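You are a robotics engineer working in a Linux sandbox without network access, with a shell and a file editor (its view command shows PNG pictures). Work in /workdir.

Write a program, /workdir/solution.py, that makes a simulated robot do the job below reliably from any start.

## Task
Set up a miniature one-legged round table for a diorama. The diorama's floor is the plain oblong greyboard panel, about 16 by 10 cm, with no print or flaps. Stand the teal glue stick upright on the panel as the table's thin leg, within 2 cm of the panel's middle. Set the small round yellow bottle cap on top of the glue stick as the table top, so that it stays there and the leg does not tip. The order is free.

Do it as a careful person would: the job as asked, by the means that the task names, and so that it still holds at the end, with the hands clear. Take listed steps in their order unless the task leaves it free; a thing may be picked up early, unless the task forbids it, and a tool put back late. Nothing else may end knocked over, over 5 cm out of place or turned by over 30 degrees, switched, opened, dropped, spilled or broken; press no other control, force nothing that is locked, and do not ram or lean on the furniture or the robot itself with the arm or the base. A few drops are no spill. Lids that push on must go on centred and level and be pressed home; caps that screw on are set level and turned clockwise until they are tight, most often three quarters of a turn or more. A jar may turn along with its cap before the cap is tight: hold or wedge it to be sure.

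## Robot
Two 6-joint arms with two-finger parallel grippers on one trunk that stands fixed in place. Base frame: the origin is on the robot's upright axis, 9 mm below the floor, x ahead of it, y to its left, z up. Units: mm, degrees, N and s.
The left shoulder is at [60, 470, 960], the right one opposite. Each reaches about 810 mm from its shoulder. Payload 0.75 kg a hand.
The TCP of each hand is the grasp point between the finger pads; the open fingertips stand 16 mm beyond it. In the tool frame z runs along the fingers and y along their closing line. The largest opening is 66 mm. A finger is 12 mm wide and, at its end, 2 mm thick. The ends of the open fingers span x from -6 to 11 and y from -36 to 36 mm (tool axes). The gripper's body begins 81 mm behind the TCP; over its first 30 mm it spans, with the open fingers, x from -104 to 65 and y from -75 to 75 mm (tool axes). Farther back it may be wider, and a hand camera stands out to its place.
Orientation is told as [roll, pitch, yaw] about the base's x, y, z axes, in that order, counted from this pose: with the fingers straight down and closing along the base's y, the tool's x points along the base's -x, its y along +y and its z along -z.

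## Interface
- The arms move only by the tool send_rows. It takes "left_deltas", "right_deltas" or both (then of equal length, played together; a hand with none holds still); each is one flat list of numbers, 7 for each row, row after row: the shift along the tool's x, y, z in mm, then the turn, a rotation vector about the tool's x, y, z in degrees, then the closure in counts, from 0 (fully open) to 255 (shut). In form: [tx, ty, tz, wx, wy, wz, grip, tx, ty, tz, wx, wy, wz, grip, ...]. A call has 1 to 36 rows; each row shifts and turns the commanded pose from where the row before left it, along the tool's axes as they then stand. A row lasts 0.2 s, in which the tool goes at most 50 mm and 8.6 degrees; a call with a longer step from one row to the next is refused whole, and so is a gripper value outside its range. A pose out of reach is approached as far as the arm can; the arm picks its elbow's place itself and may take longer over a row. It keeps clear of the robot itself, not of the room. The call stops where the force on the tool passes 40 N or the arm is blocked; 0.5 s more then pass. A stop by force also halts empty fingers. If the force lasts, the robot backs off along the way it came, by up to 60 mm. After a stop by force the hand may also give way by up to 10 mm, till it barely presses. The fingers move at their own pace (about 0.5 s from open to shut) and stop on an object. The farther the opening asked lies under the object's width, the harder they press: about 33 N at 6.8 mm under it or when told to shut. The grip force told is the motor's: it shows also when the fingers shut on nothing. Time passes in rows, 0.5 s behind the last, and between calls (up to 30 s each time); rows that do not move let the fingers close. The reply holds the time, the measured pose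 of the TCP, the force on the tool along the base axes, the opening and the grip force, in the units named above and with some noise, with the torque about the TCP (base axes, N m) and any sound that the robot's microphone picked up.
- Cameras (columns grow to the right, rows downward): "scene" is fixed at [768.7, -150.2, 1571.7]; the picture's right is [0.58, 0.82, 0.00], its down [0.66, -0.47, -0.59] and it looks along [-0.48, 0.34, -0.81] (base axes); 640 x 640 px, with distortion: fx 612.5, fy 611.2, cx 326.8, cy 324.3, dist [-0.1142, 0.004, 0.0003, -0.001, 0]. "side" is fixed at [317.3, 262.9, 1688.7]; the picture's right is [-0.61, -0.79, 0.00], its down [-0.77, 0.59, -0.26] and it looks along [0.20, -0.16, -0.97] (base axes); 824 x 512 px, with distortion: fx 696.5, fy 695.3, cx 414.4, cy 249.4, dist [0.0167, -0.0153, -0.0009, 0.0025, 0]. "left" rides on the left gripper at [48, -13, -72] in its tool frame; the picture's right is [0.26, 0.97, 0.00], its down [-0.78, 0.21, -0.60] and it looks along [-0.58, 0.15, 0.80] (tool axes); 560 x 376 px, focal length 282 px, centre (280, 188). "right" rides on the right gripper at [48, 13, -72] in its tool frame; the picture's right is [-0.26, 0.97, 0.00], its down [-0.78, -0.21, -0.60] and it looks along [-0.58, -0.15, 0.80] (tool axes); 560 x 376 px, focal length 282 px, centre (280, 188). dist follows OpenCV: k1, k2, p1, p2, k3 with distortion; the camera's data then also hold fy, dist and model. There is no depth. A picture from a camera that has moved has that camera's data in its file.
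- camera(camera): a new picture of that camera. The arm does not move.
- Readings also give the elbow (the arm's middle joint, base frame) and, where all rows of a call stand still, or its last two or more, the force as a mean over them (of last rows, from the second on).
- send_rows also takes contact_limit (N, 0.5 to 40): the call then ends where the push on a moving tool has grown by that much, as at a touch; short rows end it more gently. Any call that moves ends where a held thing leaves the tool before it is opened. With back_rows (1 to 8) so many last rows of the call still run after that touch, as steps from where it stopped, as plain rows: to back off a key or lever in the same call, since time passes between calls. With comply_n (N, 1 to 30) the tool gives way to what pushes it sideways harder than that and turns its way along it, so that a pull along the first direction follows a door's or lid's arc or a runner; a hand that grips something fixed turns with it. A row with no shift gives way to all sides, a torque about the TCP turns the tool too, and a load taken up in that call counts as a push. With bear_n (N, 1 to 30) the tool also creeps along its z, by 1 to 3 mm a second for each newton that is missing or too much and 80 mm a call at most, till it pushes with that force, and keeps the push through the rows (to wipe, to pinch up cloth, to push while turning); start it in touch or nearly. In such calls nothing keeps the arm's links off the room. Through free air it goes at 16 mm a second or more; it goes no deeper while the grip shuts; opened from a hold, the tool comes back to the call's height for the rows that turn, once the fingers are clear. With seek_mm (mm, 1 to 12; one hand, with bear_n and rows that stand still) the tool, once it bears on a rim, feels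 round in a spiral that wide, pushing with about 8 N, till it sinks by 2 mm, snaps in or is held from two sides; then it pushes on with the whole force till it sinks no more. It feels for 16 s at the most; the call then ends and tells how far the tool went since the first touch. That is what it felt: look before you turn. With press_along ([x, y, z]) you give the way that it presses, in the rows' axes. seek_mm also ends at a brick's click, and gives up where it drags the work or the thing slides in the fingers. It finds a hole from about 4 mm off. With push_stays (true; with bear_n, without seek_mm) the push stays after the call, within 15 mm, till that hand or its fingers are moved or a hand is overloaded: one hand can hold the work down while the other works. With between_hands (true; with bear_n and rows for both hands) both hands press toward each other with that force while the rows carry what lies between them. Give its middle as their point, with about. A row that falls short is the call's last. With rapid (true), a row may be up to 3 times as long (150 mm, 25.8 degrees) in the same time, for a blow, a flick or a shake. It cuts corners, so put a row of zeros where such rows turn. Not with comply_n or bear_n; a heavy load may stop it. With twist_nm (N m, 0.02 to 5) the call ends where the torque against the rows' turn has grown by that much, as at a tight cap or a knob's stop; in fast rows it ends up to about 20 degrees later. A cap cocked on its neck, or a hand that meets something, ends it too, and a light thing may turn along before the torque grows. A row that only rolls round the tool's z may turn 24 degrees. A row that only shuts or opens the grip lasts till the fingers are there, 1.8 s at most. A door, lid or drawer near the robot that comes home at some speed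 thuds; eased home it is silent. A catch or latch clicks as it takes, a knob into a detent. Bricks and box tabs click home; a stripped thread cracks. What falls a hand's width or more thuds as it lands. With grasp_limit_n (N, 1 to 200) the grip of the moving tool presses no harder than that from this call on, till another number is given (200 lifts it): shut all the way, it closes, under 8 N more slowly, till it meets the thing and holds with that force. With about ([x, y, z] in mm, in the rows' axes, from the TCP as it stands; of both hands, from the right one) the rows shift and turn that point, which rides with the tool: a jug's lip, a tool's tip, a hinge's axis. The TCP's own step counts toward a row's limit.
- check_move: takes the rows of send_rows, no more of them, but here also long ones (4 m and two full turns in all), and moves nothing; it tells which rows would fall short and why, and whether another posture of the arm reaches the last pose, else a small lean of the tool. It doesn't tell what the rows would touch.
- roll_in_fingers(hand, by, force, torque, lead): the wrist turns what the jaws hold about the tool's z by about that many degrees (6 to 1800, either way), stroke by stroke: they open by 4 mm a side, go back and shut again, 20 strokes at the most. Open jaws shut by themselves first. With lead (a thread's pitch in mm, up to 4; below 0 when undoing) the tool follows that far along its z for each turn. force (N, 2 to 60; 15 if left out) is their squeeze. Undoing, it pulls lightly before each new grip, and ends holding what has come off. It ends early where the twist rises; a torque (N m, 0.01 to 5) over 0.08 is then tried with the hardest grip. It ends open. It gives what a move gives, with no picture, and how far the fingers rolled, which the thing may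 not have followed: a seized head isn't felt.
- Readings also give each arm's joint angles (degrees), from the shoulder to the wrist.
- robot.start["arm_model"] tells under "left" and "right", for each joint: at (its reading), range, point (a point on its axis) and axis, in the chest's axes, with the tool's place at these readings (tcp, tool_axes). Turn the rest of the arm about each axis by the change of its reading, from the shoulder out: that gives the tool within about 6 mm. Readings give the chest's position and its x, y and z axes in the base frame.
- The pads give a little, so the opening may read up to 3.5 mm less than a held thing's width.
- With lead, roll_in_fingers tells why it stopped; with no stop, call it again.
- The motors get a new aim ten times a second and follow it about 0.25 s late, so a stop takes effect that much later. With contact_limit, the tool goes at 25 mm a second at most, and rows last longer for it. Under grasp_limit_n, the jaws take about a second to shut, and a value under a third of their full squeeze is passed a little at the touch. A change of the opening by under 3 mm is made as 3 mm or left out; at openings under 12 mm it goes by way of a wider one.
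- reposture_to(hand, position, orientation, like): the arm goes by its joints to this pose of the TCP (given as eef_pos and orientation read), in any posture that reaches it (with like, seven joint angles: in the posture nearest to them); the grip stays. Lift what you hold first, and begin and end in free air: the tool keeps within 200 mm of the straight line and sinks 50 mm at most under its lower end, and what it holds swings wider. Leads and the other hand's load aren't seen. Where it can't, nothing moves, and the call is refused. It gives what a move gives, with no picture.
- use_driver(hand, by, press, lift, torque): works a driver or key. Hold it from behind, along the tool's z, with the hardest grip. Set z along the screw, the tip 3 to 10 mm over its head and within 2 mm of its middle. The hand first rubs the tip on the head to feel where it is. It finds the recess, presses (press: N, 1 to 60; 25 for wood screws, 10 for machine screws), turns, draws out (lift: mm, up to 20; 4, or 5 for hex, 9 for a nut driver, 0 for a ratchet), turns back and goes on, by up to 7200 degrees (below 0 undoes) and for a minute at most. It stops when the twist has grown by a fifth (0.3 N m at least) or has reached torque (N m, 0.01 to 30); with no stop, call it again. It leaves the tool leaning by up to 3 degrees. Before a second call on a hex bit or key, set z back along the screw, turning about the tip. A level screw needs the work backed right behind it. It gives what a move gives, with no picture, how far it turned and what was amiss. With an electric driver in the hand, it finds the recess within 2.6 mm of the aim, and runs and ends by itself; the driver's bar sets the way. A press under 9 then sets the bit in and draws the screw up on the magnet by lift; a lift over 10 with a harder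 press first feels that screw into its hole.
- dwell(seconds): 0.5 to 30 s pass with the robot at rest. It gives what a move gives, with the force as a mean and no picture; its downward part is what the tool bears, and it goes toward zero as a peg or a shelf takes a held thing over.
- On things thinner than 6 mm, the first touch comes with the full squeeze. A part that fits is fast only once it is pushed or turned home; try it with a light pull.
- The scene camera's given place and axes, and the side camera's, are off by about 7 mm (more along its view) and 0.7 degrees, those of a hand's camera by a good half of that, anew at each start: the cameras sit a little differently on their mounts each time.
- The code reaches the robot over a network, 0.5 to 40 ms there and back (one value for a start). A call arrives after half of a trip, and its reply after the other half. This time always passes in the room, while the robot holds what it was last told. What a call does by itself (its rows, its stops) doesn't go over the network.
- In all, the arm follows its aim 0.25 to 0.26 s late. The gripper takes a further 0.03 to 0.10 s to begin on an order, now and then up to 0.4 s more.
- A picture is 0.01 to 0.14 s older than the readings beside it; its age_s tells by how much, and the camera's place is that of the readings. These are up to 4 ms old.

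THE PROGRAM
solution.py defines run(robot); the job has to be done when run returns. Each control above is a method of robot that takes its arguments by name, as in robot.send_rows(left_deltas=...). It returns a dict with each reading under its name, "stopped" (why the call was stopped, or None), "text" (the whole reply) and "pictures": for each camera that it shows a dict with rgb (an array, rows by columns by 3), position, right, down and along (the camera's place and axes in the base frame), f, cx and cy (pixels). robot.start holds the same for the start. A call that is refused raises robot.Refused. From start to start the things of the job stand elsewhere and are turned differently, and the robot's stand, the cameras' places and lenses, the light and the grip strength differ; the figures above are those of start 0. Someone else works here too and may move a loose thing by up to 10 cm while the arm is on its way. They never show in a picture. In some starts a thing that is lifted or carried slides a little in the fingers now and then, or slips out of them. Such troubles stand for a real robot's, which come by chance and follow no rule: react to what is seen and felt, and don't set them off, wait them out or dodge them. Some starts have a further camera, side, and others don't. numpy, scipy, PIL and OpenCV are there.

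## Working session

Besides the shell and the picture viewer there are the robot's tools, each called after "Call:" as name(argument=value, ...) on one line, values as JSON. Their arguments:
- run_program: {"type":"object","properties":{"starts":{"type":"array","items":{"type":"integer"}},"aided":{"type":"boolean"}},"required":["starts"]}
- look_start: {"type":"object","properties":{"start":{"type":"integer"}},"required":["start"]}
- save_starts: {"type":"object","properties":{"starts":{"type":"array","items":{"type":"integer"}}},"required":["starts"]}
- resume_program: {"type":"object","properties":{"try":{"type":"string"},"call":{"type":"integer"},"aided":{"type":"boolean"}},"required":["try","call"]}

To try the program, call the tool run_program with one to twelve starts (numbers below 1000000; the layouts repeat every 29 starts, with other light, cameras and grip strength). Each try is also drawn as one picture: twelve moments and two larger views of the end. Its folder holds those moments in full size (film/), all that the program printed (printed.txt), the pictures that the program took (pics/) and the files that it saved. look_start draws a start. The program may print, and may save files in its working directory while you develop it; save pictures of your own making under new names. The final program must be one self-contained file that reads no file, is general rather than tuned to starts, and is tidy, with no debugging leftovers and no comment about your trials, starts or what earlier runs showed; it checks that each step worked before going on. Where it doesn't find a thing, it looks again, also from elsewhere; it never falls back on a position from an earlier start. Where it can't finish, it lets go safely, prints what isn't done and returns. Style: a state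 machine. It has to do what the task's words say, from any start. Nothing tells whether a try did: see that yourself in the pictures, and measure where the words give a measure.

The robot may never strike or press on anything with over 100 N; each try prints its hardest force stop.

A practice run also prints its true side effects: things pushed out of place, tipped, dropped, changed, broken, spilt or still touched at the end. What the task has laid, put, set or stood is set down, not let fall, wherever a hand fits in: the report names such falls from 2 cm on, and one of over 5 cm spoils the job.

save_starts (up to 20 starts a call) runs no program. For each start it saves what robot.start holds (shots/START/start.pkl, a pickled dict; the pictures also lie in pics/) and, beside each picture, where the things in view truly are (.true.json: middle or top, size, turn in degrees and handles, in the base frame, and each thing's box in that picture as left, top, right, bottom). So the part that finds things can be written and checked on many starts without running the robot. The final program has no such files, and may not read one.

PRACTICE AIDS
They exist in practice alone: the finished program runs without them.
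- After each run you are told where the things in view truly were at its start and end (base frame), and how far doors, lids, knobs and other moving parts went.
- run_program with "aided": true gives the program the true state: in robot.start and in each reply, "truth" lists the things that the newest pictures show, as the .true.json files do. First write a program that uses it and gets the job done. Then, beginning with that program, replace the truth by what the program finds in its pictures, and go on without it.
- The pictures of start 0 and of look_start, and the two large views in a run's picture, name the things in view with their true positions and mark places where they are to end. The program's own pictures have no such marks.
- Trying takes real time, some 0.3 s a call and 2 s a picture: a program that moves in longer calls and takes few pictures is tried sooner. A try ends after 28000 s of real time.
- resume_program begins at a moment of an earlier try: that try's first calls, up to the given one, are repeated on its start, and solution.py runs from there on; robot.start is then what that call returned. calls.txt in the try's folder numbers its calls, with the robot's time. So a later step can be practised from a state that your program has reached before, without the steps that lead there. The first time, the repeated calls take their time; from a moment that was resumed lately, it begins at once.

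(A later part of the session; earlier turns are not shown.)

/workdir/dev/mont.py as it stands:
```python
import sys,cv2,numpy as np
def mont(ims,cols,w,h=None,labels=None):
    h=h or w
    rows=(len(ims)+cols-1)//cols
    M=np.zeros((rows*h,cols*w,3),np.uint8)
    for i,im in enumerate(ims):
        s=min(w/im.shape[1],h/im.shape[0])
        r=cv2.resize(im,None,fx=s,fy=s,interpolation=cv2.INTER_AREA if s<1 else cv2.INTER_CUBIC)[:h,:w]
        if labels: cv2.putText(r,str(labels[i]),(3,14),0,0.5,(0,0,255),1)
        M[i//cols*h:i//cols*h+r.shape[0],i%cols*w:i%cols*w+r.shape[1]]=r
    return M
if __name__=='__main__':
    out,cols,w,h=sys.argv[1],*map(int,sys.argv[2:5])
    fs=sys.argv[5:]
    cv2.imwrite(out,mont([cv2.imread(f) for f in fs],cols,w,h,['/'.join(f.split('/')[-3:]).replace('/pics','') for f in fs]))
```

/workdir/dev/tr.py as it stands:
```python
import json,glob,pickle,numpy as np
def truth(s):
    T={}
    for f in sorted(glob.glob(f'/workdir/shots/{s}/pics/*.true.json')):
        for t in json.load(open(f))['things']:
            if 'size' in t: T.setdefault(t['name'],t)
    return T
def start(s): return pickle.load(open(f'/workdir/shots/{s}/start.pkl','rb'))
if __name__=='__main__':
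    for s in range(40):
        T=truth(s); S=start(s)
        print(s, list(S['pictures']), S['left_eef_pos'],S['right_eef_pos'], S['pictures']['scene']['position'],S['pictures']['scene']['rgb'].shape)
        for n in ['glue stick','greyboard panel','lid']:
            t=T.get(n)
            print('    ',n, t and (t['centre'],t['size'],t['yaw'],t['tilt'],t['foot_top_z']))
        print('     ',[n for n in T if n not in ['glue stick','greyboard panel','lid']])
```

View /workdir/v/a.png

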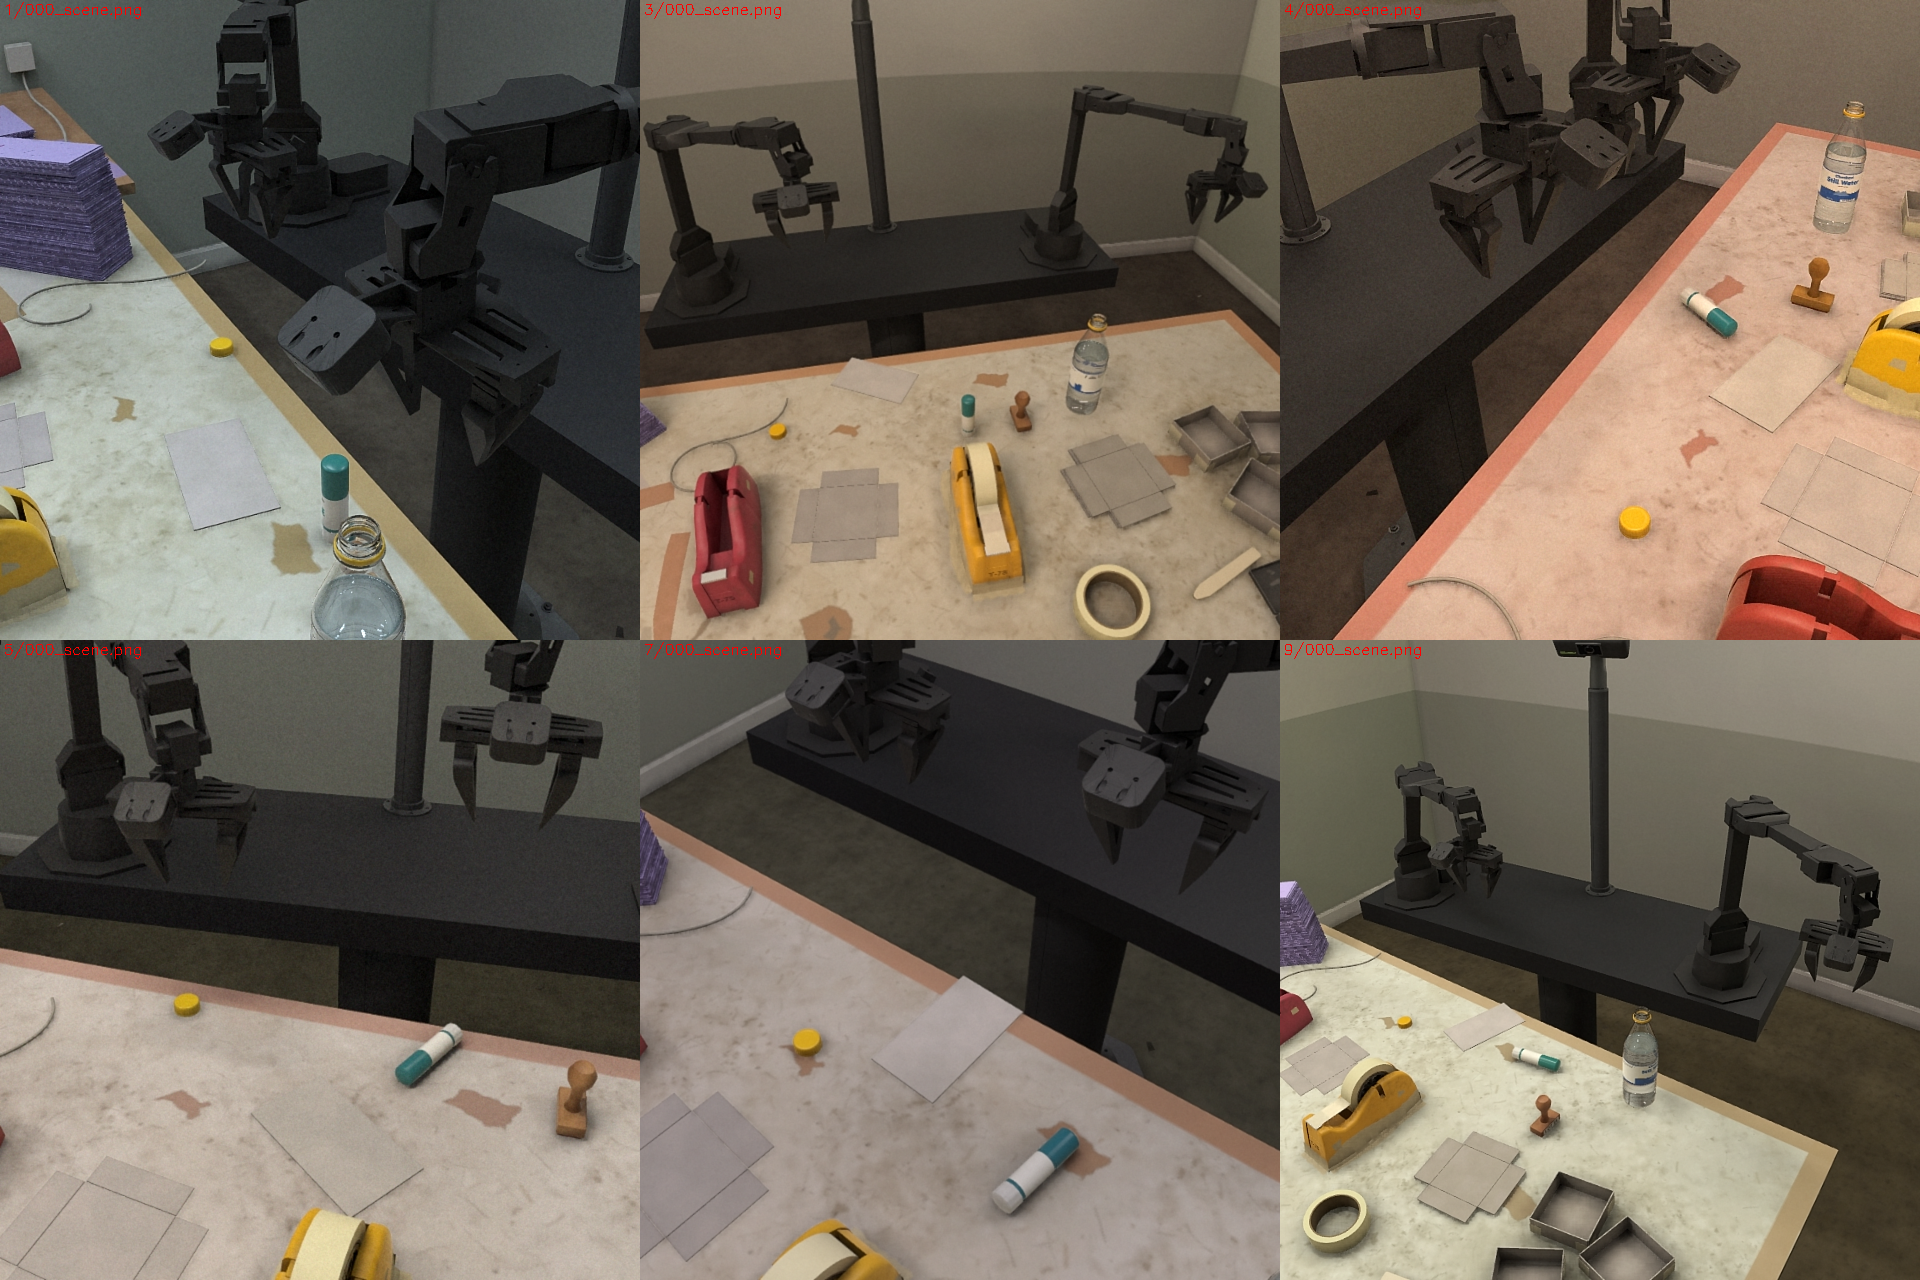

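View /workdir/v/b.png

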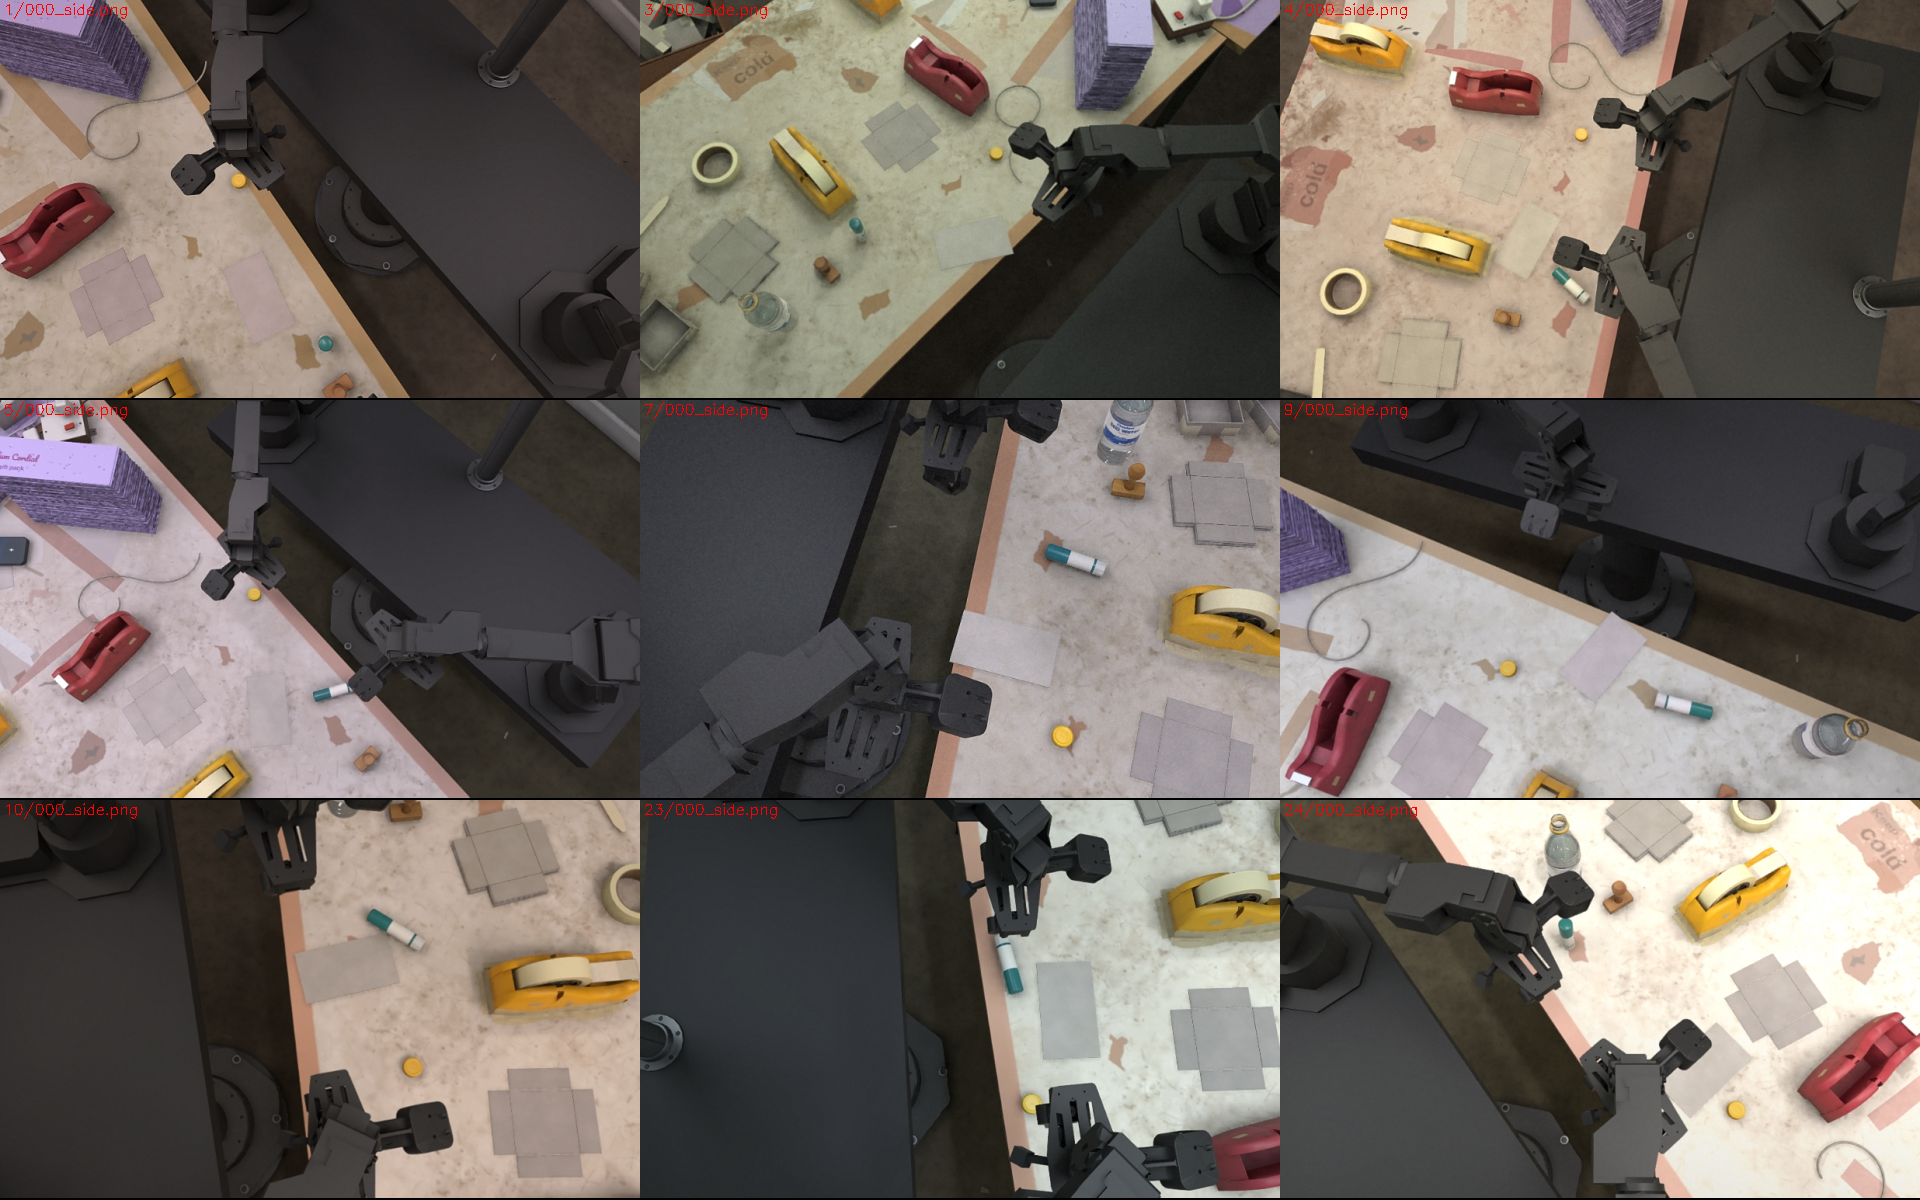

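View /workdir/v/c.png

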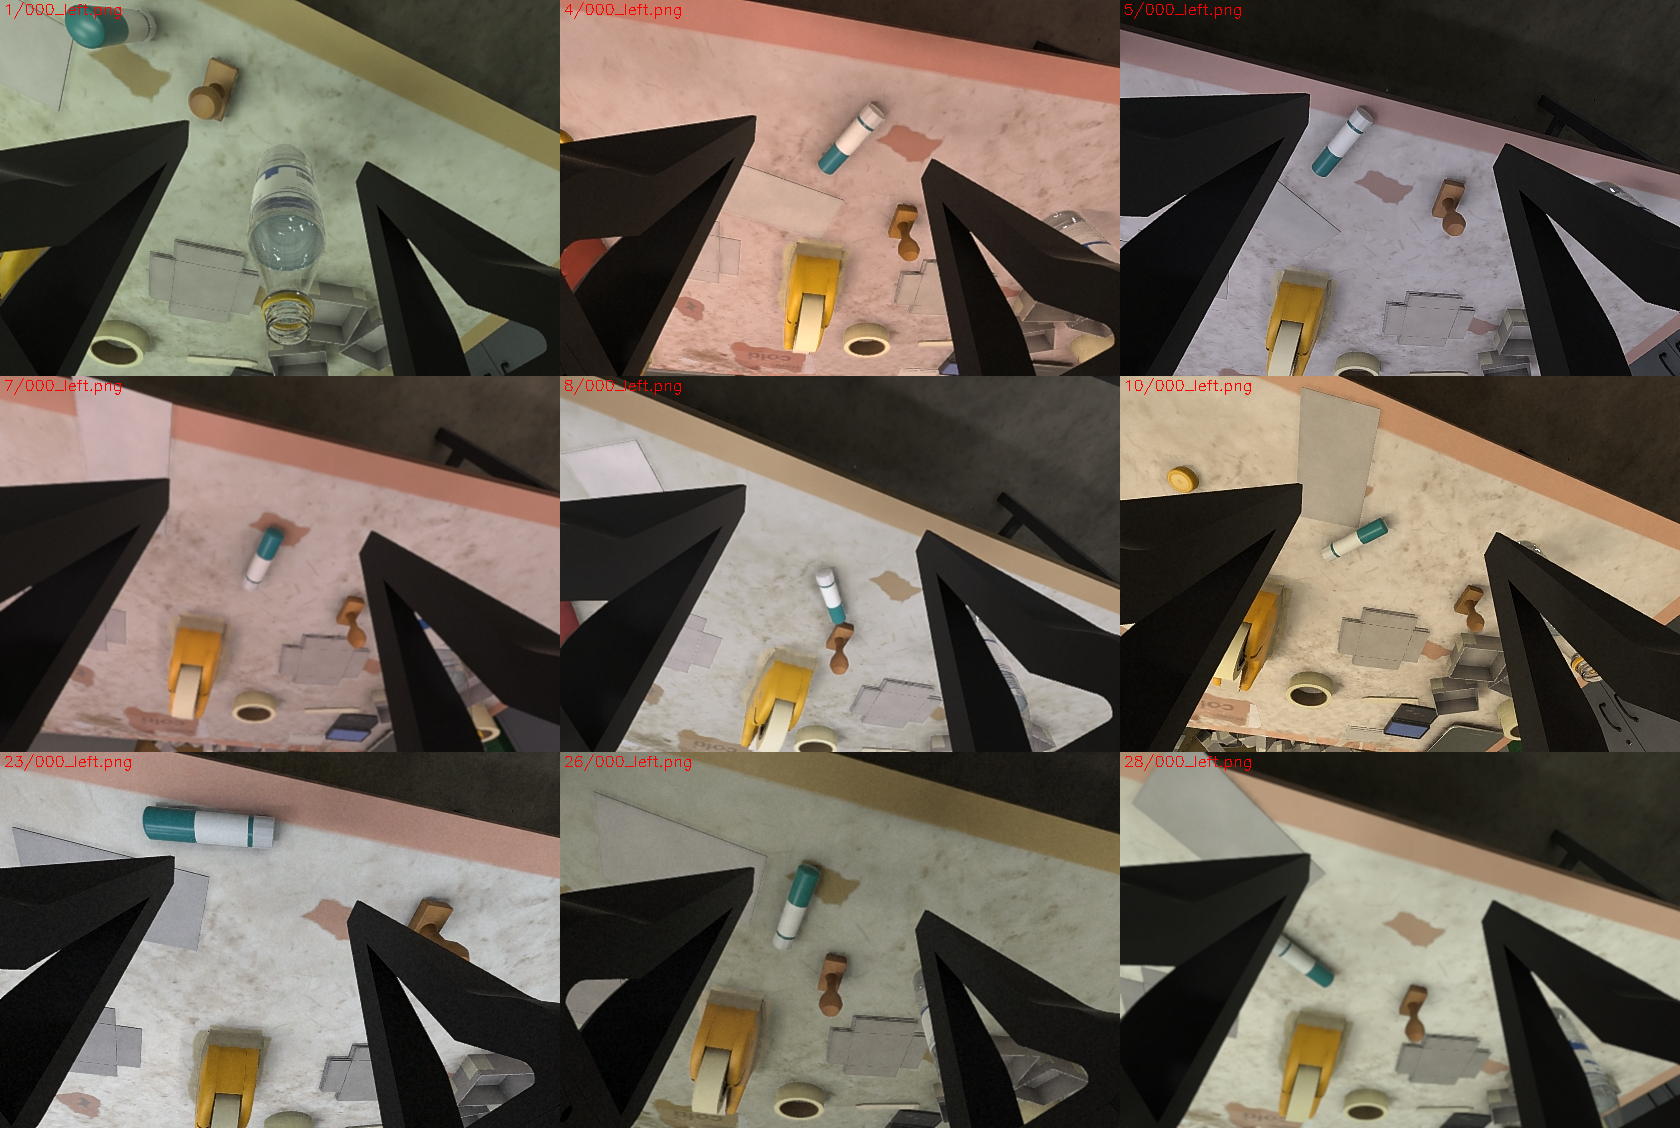

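```bash
cd /workdir; cat > dev/crops.py <<'E'
import json,cv2,numpy as np,sys
sys.path.insert(0,'dev')
from mont import mont
from tr import *
ims=[];lab=[]
for s in range(40):
    best=None
    for c in ['scene','side','left','right']:
        for t in json.load(open(f'shots/{s}/pics/000_{c}.true.json'))['things']:
            if t['name']=='lid':
                b=t['box'];a=b[2]-b[0]
                if best is None or a>best[0]: best=(a,c,b)
    a,c,b=best
    im=cv2.imread(f'shots/{s}/pics/000_{c}.png')
    ims.append(cv2.getRectSubPix(im,(int(a*1.4),int(a*1.4)),((b[0]+b[2])/2,(b[1]+b[3])/2)));lab.append(f'{s}{c}')
cv2.imwrite('v/a.png',mont(ims,10,120,120,lab))
for s in range(29):
    T=truth(s)
    if s+29<40: T={**truth(s+29),**T}
    g=T['glue stick'];p=T['greyboard panel'];l=T['lid']
    d=lambda t:'%3d/%3d'%(np.hypot(t['centre'][0]-60,t['centre'][1]-470),np.hypot(t['centre'][0]-60,t['centre'][1]+470))
    f=lambda n:[int(v) for v in T[n]['centre'][:2]] if n in T else None
    print(s,'LIE' if g['tilt'] else '   ',f('glue stick'),d(g),'panel',d(p),'lid',d(l),'stamp',f('lot stamp'),'bottle',f('water bottle'),f('tape dispenser'),T.get('tape dispenser',{}).get('size',''))
E
python3 dev/crops.py
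```

```text
Traceback (most recent call last):
  File "/workdir/dev/crops.py", line 11, in <module>
    b=t['box'];a=b[2]-b[0]
      ~^^^^^^^
KeyError: 'box'
```

View /workdir/v/a.png

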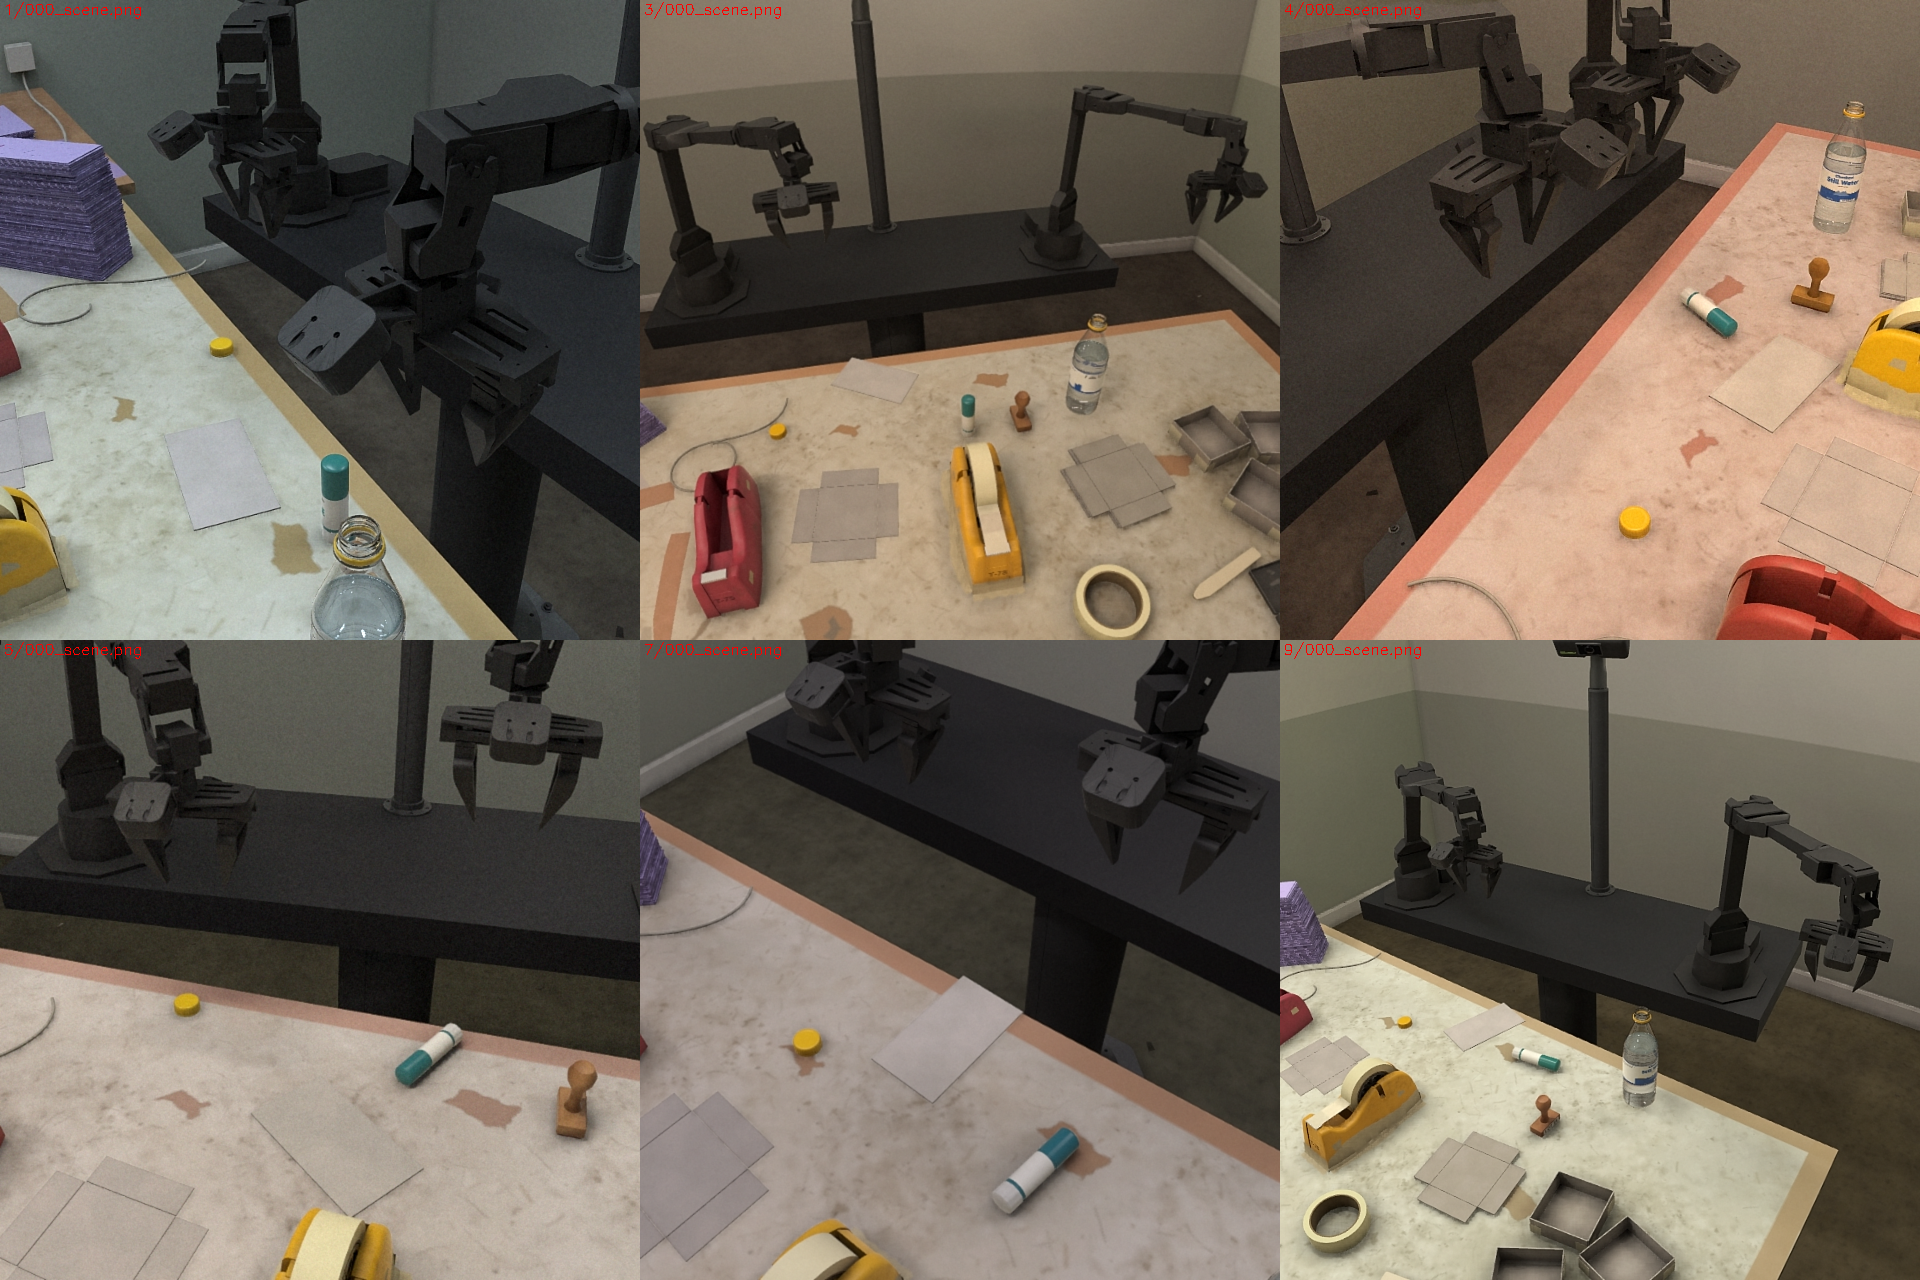

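```bash
cd /workdir; sed -i "s/if t\['name'\]=='lid':/if t['name']=='lid' and 'box' in t:/" dev/crops.py; python3 dev/crops.py; mv v/a.png v/caps.png
cat > solution.py <<'E'
import numpy as np, pickle, time
from scipy.spatial.transform import Rotation as Rot
R0=np.diag([-1.,1,-1])
LOG=[]
def pose(r,h):
    return np.array(r[h+'_eef_pos'],float), Rot.from_euler('xyz',r[h+'_orientation'],degrees=True).as_matrix()@R0
def run(robot):
    r=robot.start
    print([t for t in r['truth'] if t['name']=='glue stick'])
    h='left'
    cmd=list(pose(r,h))
    def go(p,R,g=0,v=25,pic=True,**kw):
        p0,Ra=cmd
        rv=Rot.from_matrix(Ra.T@R).as_rotvec(degrees=True)
        n=int(max(1,np.ceil(np.linalg.norm(p-p0)/v),np.ceil(np.linalg.norm(rv)/6)))
        rows=[]
        for i in range(n):
            Ri=Ra@Rot.from_rotvec(rv*i/n,degrees=True).as_matrix()
            rows+= list(Ri.T@(p-p0)/n)+list(rv/n)+[g]
        t=time.time()
        r=robot.send_rows(left_deltas=[float(x) for x in rows],**kw)
        cmd[:]=[p,R]
        q,Q=pose(r,h)
        print('cmd',p.round(1),'err',(q-p).round(1),Rot.from_matrix(Q@R.T).as_rotvec(degrees=True).round(1),r['stopped'],r['left_ft_force'],r['left_finger_gap'],list(r['pictures']),r['clock'],round(time.time()-t,2))
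        if pic:
            c=robot.camera(camera='left'); LOG.append(c)
            print('     after',(pose(c,h)[0]-p).round(1) if 'left_eef_pos' in c else list(c))
        return r
    s=np.array([t for t in r['truth'] if t['name']=='glue stick'][0]['centre']); z0=803
    Ry=lambda a,y=0:Rot.from_euler('xyz',[0,a,y],degrees=True).as_matrix()@R0
    r=go(s+[0,0,200],R0); print(r['text']); print(LOG[-1]['text'])
    print(robot.check_move(left_deltas=[-400,0,0,0,0,0,0]))
    print(robot.check_move(left_deltas=[-10,0,0,0,0,0,0]))
    go(s+[-40,0,120],R0)
    go(s+[0,0,60],Ry(0,63))
    for g in [60,120,160,255]: go(s+[0,0,60],Ry(0,63),g)
    go(s+[0,0,60],Ry(-40,63))
    go(s+[0,0,30],Ry(-40,63))
    go(s+[0,0,80],R0)
    b=np.array([420.,40,z0])
    go(b+[0,0,60],R0)
    for i in range(1,7): go(b+[2*i,0,60],R0,pic=False)
    for i in range(1,7): go(b+[12,2*i,60],R0,pic=False)
    for i in range(1,7): go(b+[12,12,60+2*i],R0,pic=False)
    go(b+[0,0,40],R0)
    for z in range(36,6,-3): go(b+[0,0,z],R0,pic=z%2==0)
    go(b+[0,0,60],R0)
    r=go(b+[0,0,0],R0,v=4,contact_limit=4); print(r['text'])
    r=robot.send_rows(left_deltas=[0,0,-20,0,0,0,0]); print(r['text'])
    LOG.append(robot.camera(camera='scene'))
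    pickle.dump([robot.start]+LOG,open('log.pkl','wb'))
E
```

```text
0     [519, 312] 485/906 panel 549/765 lid 678/631 stamp [566, 419] bottle [442, 574] None 
1     [433, 195] 463/762 panel 598/665 lid 708/430 stamp [469, 275] bottle [535, 369] None 
2     [473, 64] 579/675 panel 695/576 lid 892/531 stamp [661, 168] bottle [666, 268] None 
3     [610, 80] 674/777 panel 658/539 lid 876/516 stamp None bottle None None 
4 LIE [426, 151] 485/720 panel 627/736 lid 799/520 stamp [540, 256] bottle [503, 489] None 
5 LIE [436, 98] 528/681 panel 681/704 lid 749/437 stamp [493, 248] bottle [460, 459] [743, -336] [214.0, 86.0, 94.0]
6     [389, 298] 371/835 panel 543/768 lid 688/607 stamp [573, 393] bottle [429, 473] None 
7 LIE [546, 243] 536/862 panel 567/673 lid 726/661 stamp [617, 404] bottle [583, 484] None 
8 LIE [503, 80] 590/706 panel 754/484 lid 896/437 stamp [584, 114] bottle [505, 291] None 
9 LIE [483, 226] 488/814 panel 559/647 lid 736/584 stamp [620, 335] bottle [472, 456] None 
10 LIE [522, 229] 521/837 panel 466/749 lid 640/640 stamp [590, 444] bottle [487, 487] [694, -299] [214.0, 86.0, 94.0]
11     [459, 221] 470/797 panel 644/675 lid 758/629 stamp [639, 353] bottle [519, 598] None 
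12     [537, 331] 496/932 panel 494/748 lid 688/619 stamp None bottle None None 
13     [614, 320] 573/964 panel 574/740 lid 705/680 stamp [604, 434] bottle [425, 594] None 
14     [445, 305] 418/865 panel 495/747 lid 688/659 stamp [582, 431] bottle None None 
15     [416, 327] 383/872 panel 500/788 lid 656/655 stamp [525, 452] bottle [367, 584] None 
16     [512, 201] 525/809 panel 692/693 lid 823/587 stamp [586, 277] bottle None None 
17     [580, 198] 586/846 panel 622/731 lid 735/662 stamp [609, 399] bottle [583, 600] None 
18     [526, 61] 620/706 panel 745/642 lid 812/575 stamp None bottle [638, 549] None 
19     [446, 154] 498/733 panel 608/672 lid 728/416 stamp [417, 261] bottle [326, 406] None 
20 LIE [467, 250] 462/827 panel 586/698 lid 726/507 stamp [469, 310] bottle [368, 589] [728, -235] [214.0, 86.0, 94.0]
21     [525, -64] 708/617 panel 790/549 lid 897/416 stamp [555, 106] bottle [559, 302] None 
22     [415, 234] 426/788 panel 545/737 lid 654/503 stamp [433, 359] bottle [449, 620] None 
23 LIE [353, 88] 481/630 panel 599/611 lid 680/451 stamp [400, 315] bottle None [727, -233] [214.0, 86.0, 94.0]
24     [460, 218] 472/795 panel 747/565 lid 817/512 stamp [592, 229] bottle [533, 322] None 
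25 LIE [589, 19] 695/720 panel 695/591 lid 872/555 stamp None bottle [593, 512] None 
26 LIE [470, 190] 496/776 panel 560/664 lid 795/508 stamp [559, 250] bottle [545, 392] None 
27     [462, 163] 505/749 panel 688/665 lid 772/548 stamp [600, 288] bottle [507, 336] None 
28 LIE [556, 43] 654/713 panel 607/565 lid 838/506 stamp [607, 206] bottle [615, 441] [725, -321] [214.0, 86.0, 94.0]
```

View /workdir/v/caps.png

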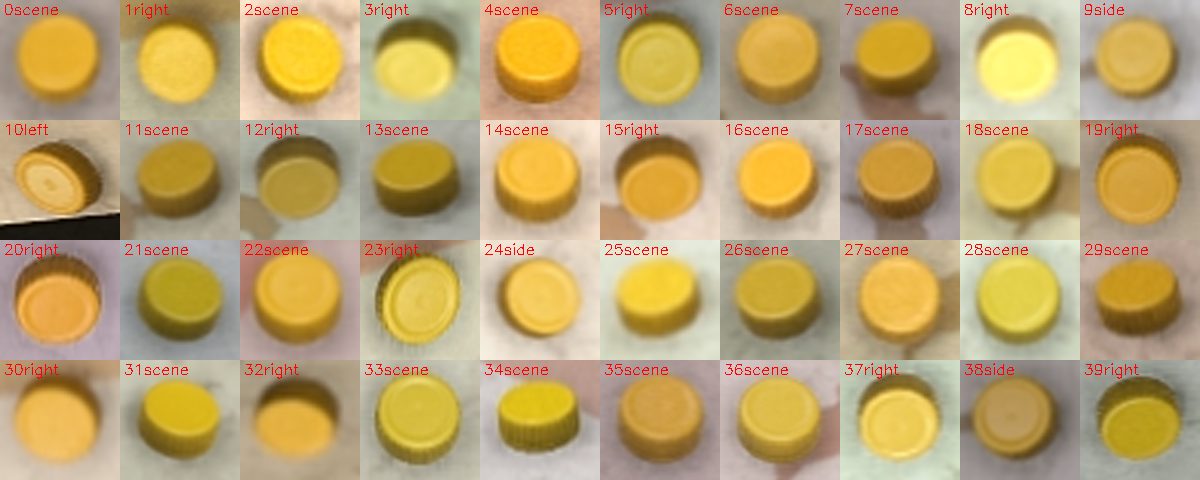

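Call:
run_program(starts=[4], aided=true)

```text
start 4: the program ran to its end; ended at 42 s after 65 calls; force stops 0; side effects: none; picture: runs/003_start4/film.png
truly, at the start (base frame, mm): glue stick middle [426.0, 151.0, 815.0], turned 63.0 degrees; greyboard panel middle [551.0, 79.0, 804.0], turned 78.0 degrees; lid middle [502.0, -196.0, 810.0], turned 93.0 degrees; lot stamp middle [540.0, 256.0, 841.0], turned -177.0 degrees; blank wall middle [620.0, -60.0, 804.0], turned to 0.0 degrees (shut 0.0, open 90.0); grey cord middle [528.0, -360.0, 805.0]; tape roll middle [704.0, 148.0, 875.0], turned to 0.0 degrees (shut 0.0, open 360.0); blank wall middle [682.0, -130.0, 804.0], turned to 0.0 degrees (shut 0.0, open 90.0); water bottle middle [503.0, 489.0, 910.0], turned 20.0 degrees; greyboard blank middle [686.0, -64.0, 804.0], turned 87.0 degrees; blank wall middle [690.0, 2.0, 804.0], turned to 0.0 degrees (shut 0.0, open 90.0)
truly, at the end (base frame, mm): glue stick middle [426.0, 155.0, 815.0], turned 63.0 degrees; greyboard panel middle [551.0, 79.0, 804.0], turned 78.0 degrees; lid middle [502.0, -196.0, 810.0], turned 93.0 degrees; blank wall middle [620.0, -60.0, 804.0], turned to 0.0 degrees (shut 0.0, open 90.0); lot stamp middle [540.0, 256.0, 841.0], turned -177.0 degrees; blank wall middle [690.0, 2.0, 804.0], turned to 0.0 degrees (shut 0.0, open 90.0); greyboard blank middle [686.0, -64.0, 804.0], turned 87.0 degrees; tape roll middle [704.0, 148.0, 875.0], turned to 0.0 degrees (shut 0.0, open 360.0); blank wall middle [682.0, -130.0, 804.0], turned to 0.0 degrees (shut 0.0, open 90.0); tape dispenser middle [736.0, 149.0, 850.0], turned 1.0 degrees; blank wall middle [752.0, -68.0, 804.0], turned to 0.0 degrees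 (shut 0.0, open 90.0); grey cord middle [528.0, -360.0, 805.0]; tape strip end middle [785.0, 150.0, 886.0], turned 1.0 degrees; blank wall middle [629.0, 375.0, 804.0], turned to 0.0 degrees (shut 0.0, open 90.0); blank wall middle [630.0, 375.0, 805.0], turned to 0.0 degrees (shut 0.0, open 90.0); blank wall middle [631.0, 380.0, 807.0], turned to 0.0 degrees (shut 0.0, open 90.0)
truly, parts that move: blank wall turns from 0 (shut) to 90 (open) degrees: 0 at the start, 0 to 0 on the way, 0 at the end; tape roll turns from 0 (shut) to 360 (open) degrees: 0 at the start, 0 to 0 on the way, 0 at the end; blank wall turns from 0 (shut) to 90 (open) degrees: 0 at the start, 0 to 0 on the way, 0 at the end; blank wall turns from 0 (shut) to 90 (open) degrees: 0 at the start, 0 to 0 on the way, 0 at the end; blank wall turns from 0 (shut) to 90 (open) degrees: 0 at the start, 0 to 0 on the way, 0 at the end; blank wall turns from 0 (shut) to 90 (open) degrees: 0 at the start, 0 to 0 on the way, 0 at the end; blank wall turns from 0 (shut) to 90 (open) degrees: 0 at the start, 0 to 0 on the way, 0 at the end; blank wall turns from 0 (shut) to 90 (open) degrees: 0 at the start, 0 to 0 on the way, 0 at the end
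'pictures']
cmd [420.  40. 818.] err [ 2.3 -1.3  7.1] [-0.7 -0.2 -0. ] None [-2.8, 2.5, 3.2] 65.8 [] 37.6 0.56
cmd [420.  40. 815.] err [ 2.5 -1.6  7.7] [-0.8 -0.3 -0. ] None [3.2, -4.2, 5.3] 65.8 [] 38.3 0.56
     after ['stopped', 'text', 'taken', 'truth', 'pictures']
cmd [420.  40. 812.] err [ 2.4 -1.3  8.6] [-0.6 -0.2 -0. ] None [-0.7, 1.0, 6.8] 66.0 [] 39.1 0.56
cmd [420.  40. 863.] err [ -2.3   4.5 -22.6] [ 1.6  1.6 -0. ] None [-1.9, 2.7, -7.9] 65.8 [] 40.2 0.84
     after ['stopped', 'text', 'taken', 'truth', 'pictures']
cmd [420.  40. 803.] err [-1.5  4.3 37.8] [ 1.5  1.4 -0.1] stopped in row 2 (left hand): the force on the tool changed by as much as was asked; the commanded pose now lies on the row's line, as far along as the tool got [2.1, -1.8, -1.2] 65.8 [] 41.3 0.76
     after ['stopped', 'text', 'taken', 'truth', 'pictures']
clock: 41.3
left_eef_pos: [418.5, 44.3, 840.8]
left_orientation: [1.5, 1.4, -0.1]
left_ft_force: [2.1, -1.8, -1.2]
left_ft_torque: [-0.32, -0.09, 0.02]
left_finger_gap: 65.8
left_grip_force: 0.1
left_joint angles: [49.9, 50.9, 0.0, 51.1, 0.1, 80.1, 49.7]
left_elbow: [233.9, 263.0, 1103.0]
right_eef_pos: [328.9, -131.7, 1036.8]
right_orientation: [-0.6, 0.5, 0.1]
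right_ft_force: [-2.8, -3.7, -3.4]
right_ft_torque: [0.27, -0.35, 0.0]
right_finger_gap: 66.0
right_grip_force: 0.0
right_joint angles: [51.5, 15.0, 0.0, 74.6, 0.0, 91.2, 51.4]
right_elbow: [144.1, -363.9, 1234.0]
left joints allow a turn about the tool's z of: [220.0, -120.0]
chest position: [-0.1, -0.2, 959.9]
chest axes: [[1.0, 0.0, 0.0], [0.0, 1.0, 0.0], [0.0, 0.0, 1.0]]
stopped in row 2 (left hand): the force on the tool changed by as much as was asked; the commanded pose now lies on the row's line, as far along as the tool got
clock: 42.0
left_eef_pos: [415.8, 47.1, 847.8]
left_orientation: [2.6, 2.4, 0.0]
left_ft_force: [-6.1, 6.2, -7.1]
left_ft_torque: [-0.14, -0.26, -0.01]
left_finger_gap: 65.8
left_grip_force: 0.1
left_joint angles: [49.9, 51.0, 0.0, 49.7, 0.2, 83.0, 49.7]
left_elbow: [233.9, 263.0, 1103.0]
right_eef_pos: [328.9, -131.7, 1036.8]
right_orientation: [-0.6, 0.5, 0.1]
right_ft_force: [-3.1, -4.0, -2.8]
right_ft_torque: [0.23, -0.37, -0.01]
right_finger_gap: 66.0
right_grip_force: 0.2
right_joint angles: [51.5, 15.0, 0.0, 74.6, 0.0, 91.2, 51.4]
right_elbow: [144.1, -363.9, 1234.0]
left joints allow a turn about the tool's z of: [220.0, -120.0]
chest position: [-0.1, -0.2, 959.9]
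chest axes: [[1.0, 0.0, 0.0], [0.0, 1.0, 0.0], [0.0, 0.0, 1.0]]
```

```bash
cd /workdir; ls runs/003_start4 runs/003_start4/pics | head -20; grep -v -e after -e '^left_' -e '^right_' -e ^chest runs/003_start4/printed.txt | cut -c1-330 | head -60; python3 dev/mont.py v/a.png 4 420 282 runs/003_start4/pics/*left.png
```

```text
runs/003_start4:
calls.txt
film
film.png
log.pkl
pics
printed.txt
solution.py

runs/003_start4/pics:
000_left.json
000_left.png
000_right.json
000_right.png
000_scene.json
000_scene.png
000_side.json
000_side.png
002_left.json
002_left.png
[{'name': 'glue stick', 'centre': [426.0, 151.0, 815.0], 'size': [25.0, 24.0, 96.0], 'yaw': 63.0, 'tilt': 90, 'foot_top_z': [803.0, 827.0]}]
cmd [ 426.  151. 1015.] err [-2.1  1.3  3.6] [-0.2 -0.2 -0. ] None [-17.4, 14.8, -8.2] 66.0 [] 1.7 1.12
clock: 1.7
left joints allow a turn about the tool's z of: [210.0, -130.0]
taken
{'stopped': None, 'text': 'left hand would fall short: row 1 (row 1: the arm is stretched; short by 320.0 mm and 0.0 degrees; no clear posture reaches the last pose from here)', 'left hand would fall short': 'row 1 (row 1: the arm is stretched; short by 320.0 mm and 0.0 degrees; no clear posture reaches the last pose from here)'
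{'stopped': None, 'text': 'every row is in reach', 'every row is in reach': '', 'truth': [{'name': 'glue stick', 'centre': [426.0, 151.0, 815.0], 'size': [25.0, 24.0, 96.0], 'yaw': 63.0, 'tilt': 90, 'foot_top_z': [803.0, 827.0]}, {'name': 'greyboard panel', 'centre': [551.0, 79.0, 804.0], 'size': [160.0, 90.0, 2.0], 'yaw': 78.0,
cmd [386. 151. 935.] err [ 2.1  0.9 -9. ] [ 0.8  1.1 -0. ] None [16.0, -14.3, 0.1] 66.0 [] 3.1 0.8
cmd [426. 151. 875.] err [-3.3  0.   2.7] [ 0.   0.3 -0.2] None [-14.3, 11.5, 0.3] 66.0 [] 5.9 1.53
cmd [426. 151. 875.] err [-1.6 -0.5  2.6] [-0.3 -0.1  0. ] None [-8.0, 6.1, 1.9] 50.0 [] 6.8 0.61
cmd [426. 151. 875.] err [-0.6  0.3  2.5] [-0.4  0.1  0. ] None [-15.3, 12.0, -0.2] 35.0 [] 7.8 0.61
cmd [426. 151. 875.] err [-0.5  0.5  2.5] [-0.3  0.   0. ] None [-9.1, 9.0, 0.0] 25.0 [] 8.6 0.43
cmd [426. 151. 875.] err [-0.3  0.7  2.5] [-0.4 -0.  -0.1] None [-7.8, 6.5, 0.2] 0.0 [] 9.6 0.53
cmd [426. 151. 875.] err [-0.1  0.8  2.3] [-0.7  0.3  0.1] None [-12.6, 18.4, 1.3] 65.8 [] 11.6 1.09
cmd [426. 151. 845.] err [ 2.2 -2.2  6.6] [-0.8 -0.2  0.3] None [1.6, -3.5, 5.7] 65.8 [] 12.5 0.64
cmd [426. 151. 895.] err [ -2.5   2.2 -13.1] [1.  1.2 0.2] None [-4.6, 3.2, -7.6] 65.8 [] 15.7 2.48
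cmd [420.  40. 863.] err [0.3 2.2 3. ] [-0.3  0.  -0.1] None [-17.2, 20.7, -1.9] 65.8 [] 17.3 1.08
cmd [422.  40. 863.] err [ 0.2 -0.1  3.6] [-0.4  0.  -0.1] None [-18.4, 21.7, -1.1] 65.8 [] 18.0 0.47
cmd [424.  40. 863.] err [-1.5 -0.4  3.6] [-0.4  0.  -0.1] None [-19.2, 22.3, -1.4] 65.8 [] 18.8 0.45
cmd [426.  40. 863.] err [-1.3 -0.8  3.4] [-0.3 -0.   0.1] None [-18.9, 21.5, -1.9] 65.8 [] 19.5 0.46
cmd [428.  40. 863.] err [-1.4  0.   3.3] [-0.3  0.   0. ] None [-19.6, 22.7, -2.5] 65.8 [] 20.3 0.44
cmd [430.  40. 863.] err [-0.8 -0.5  2.9] [-0.3  0.   0. ] None [-20.1, 23.0, -1.9] 65.8 [] 21.0 0.45
cmd [432.  40. 863.] err [-1.  -0.2  2.9] [-0.4  0.   0. ] None [-19.4, 21.2, -1.4] 65.8 [] 21.7 0.45
cmd [432.  42. 863.] err [ 0.  -1.5  2.7] [-0.4  0.   0. ] None [-0.6, 0.2, 2.8] 65.8 [] 22.5 0.45
cmd [432.  44. 863.] err [ 0.4 -2.2  0.7] [-0.3  0.1  0. ] None [8.4, -10.5, 4.7] 65.8 [] 23.2 0.81
cmd [432.  46. 863.] err [-0.6 -1.6 -4. ] [ 0.1  0.4 -0. ] None [12.1, -14.7, 2.5] 65.8 [] 23.9 0.53
cmd [432.  48. 863.] err [-1.2 -1.  -8.2] [ 0.5  0.7 -0. ] None [14.0, -17.4, 1.4] 65.8 [] 24.7 0.46
cmd [432.  50. 863.] err [ -1.7  -0.7 -11.9] [ 0.7  1.  -0. ] None [16.4, -20.6, 0.5] 65.8 [] 25.4 0.46
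cmd [432.  52. 863.] err [ -1.6   0.7 -16.7] [1.1 1.3 0.1] None [20.0, -24.4, -1.6] 65.8 [] 26.2 0.46
cmd [432.  52. 865.] err [ -1.6   0.8 -18.9] [1.1 1.3 0.1] None [11.1, -13.3, -5.3] 65.8 [] 26.9 0.45
cmd [432.  52. 867.] err [ -2.4   1.3 -20.4] [1.3 1.5 0.1] None [7.8, -8.2, -7.4] 65.8 [] 27.6 0.48
cmd [432.  52. 869.] err [ -2.4   1.3 -19.6] [1.1 1.3 0.1] None [13.2, -15.5, -4.6] 65.8 [] 28.4 0.82
cmd [432.  52. 871.] err [ -3.   2. -21.] [1.3 1.5 0.1] None [7.7, -9.3, -6.6] 65.8 [] 29.1 0.47
cmd [432.  52. 873.] err [ -3.5   2.8 -22.5] [1.5 1.7 0.1] None [2.5, -1.7, -8.4] 65.8 [] 29.9 0.48
cmd [432.  52. 875.] err [ -3.8   3.2 -22.9] [1.6 1.7 0.1] None [-0.7, 0.8, -8.5] 65.8 [] 30.6 0.49
cmd [420.  40. 843.] err [2.2 0.  3.4] [-0.4  0.  -0.1] None [7.5, -8.4, 3.5] 65.8 [] 31.5 0.63
cmd [420.  40. 839.] err [ 2.9 -1.3  6.9] [-0.7 -0.2 -0. ] None [3.9, -5.1, 5.4] 65.8 [] 32.3 0.5
cmd [420.  40. 836.] err [ 2.3 -1.1  6.8] [-0.6 -0.2 -0. ] None [-1.7, 3.4, 3.8] 65.8 [] 33.1 0.55
cmd [420.  40. 833.] err [ 2.7 -1.6  8.2] [-0.8 -0.3 -0. ] None [4.6, -4.9, 5.6] 65.8 [] 33.8 0.71
cmd [420.  40. 830.] err [ 2.3 -1.3  8. ] [-0.7 -0.3 -0. ] None [3.9, -4.8, 6.3] 65.8 [] 34.6 0.51
cmd [420.  40. 827.] err [ 2.6 -1.6  7.4] [-0.7 -0.3 -0. ] None [3.3, -4.1, 5.7] 65.8 [] 35.3 0.51
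cmd [420.  40. 824.] err [ 2.8 -1.4  8. ] [-0.8 -0.3 -0. ] None [3.6, -5.0, 5.9] 65.8 [] 36.1 0.48
cmd [420.  40. 821.] err [ 2.7 -1.6  7.6] [-0.7 -0.3 -0. ] None [3.9, -4.4, 5.2] 65.8 [] 36.8 0.5
cmd [420.  40. 818.] err [ 2.3 -1.3  7.1] [-0.7 -0.2 -0. ] None [-2.8, 2.5, 3.2] 65.8 [] 37.6 0.56
cmd [420.  40. 815.] err [ 2.5 -1.6  7.7] [-0.8 -0.3 -0. ] None [3.2, -4.2, 5.3] 65.8 [] 38.3 0.56
cmd [420.  40. 812.] err [ 2.4 -1.3  8.6] [-0.6 -0.2 -0. ] None [-0.7, 1.0, 6.8] 66.0 [] 39.1 0.56
cmd [420.  40. 863.] err [ -2.3   4.5 -22.6] [ 1.6  1.6 -0. ] None [-1.9, 2.7, -7.9] 65.8 [] 40.2 0.84
cmd [420.  40. 803.] err [-1.5  4.3 37.8] [ 1.5  1.4 -0.1] stopped in row 2 (left hand): the force on the tool changed by as much as was asked; the commanded pose now lies on the row's line, as far along as the tool got [2.1, -1.8, -1.2] 65.8 [] 41.3 0.76
clock: 41.3
left joints allow a turn about the tool's z of: [220.0, -120.0]
stopped in row 2 (left hand): the force on the tool changed by as much as was asked; the commanded pose now lies on the row's line, as far along as the tool got
clock: 42.0
left joints allow a turn about the tool's z of: [220.0, -120.0]
```

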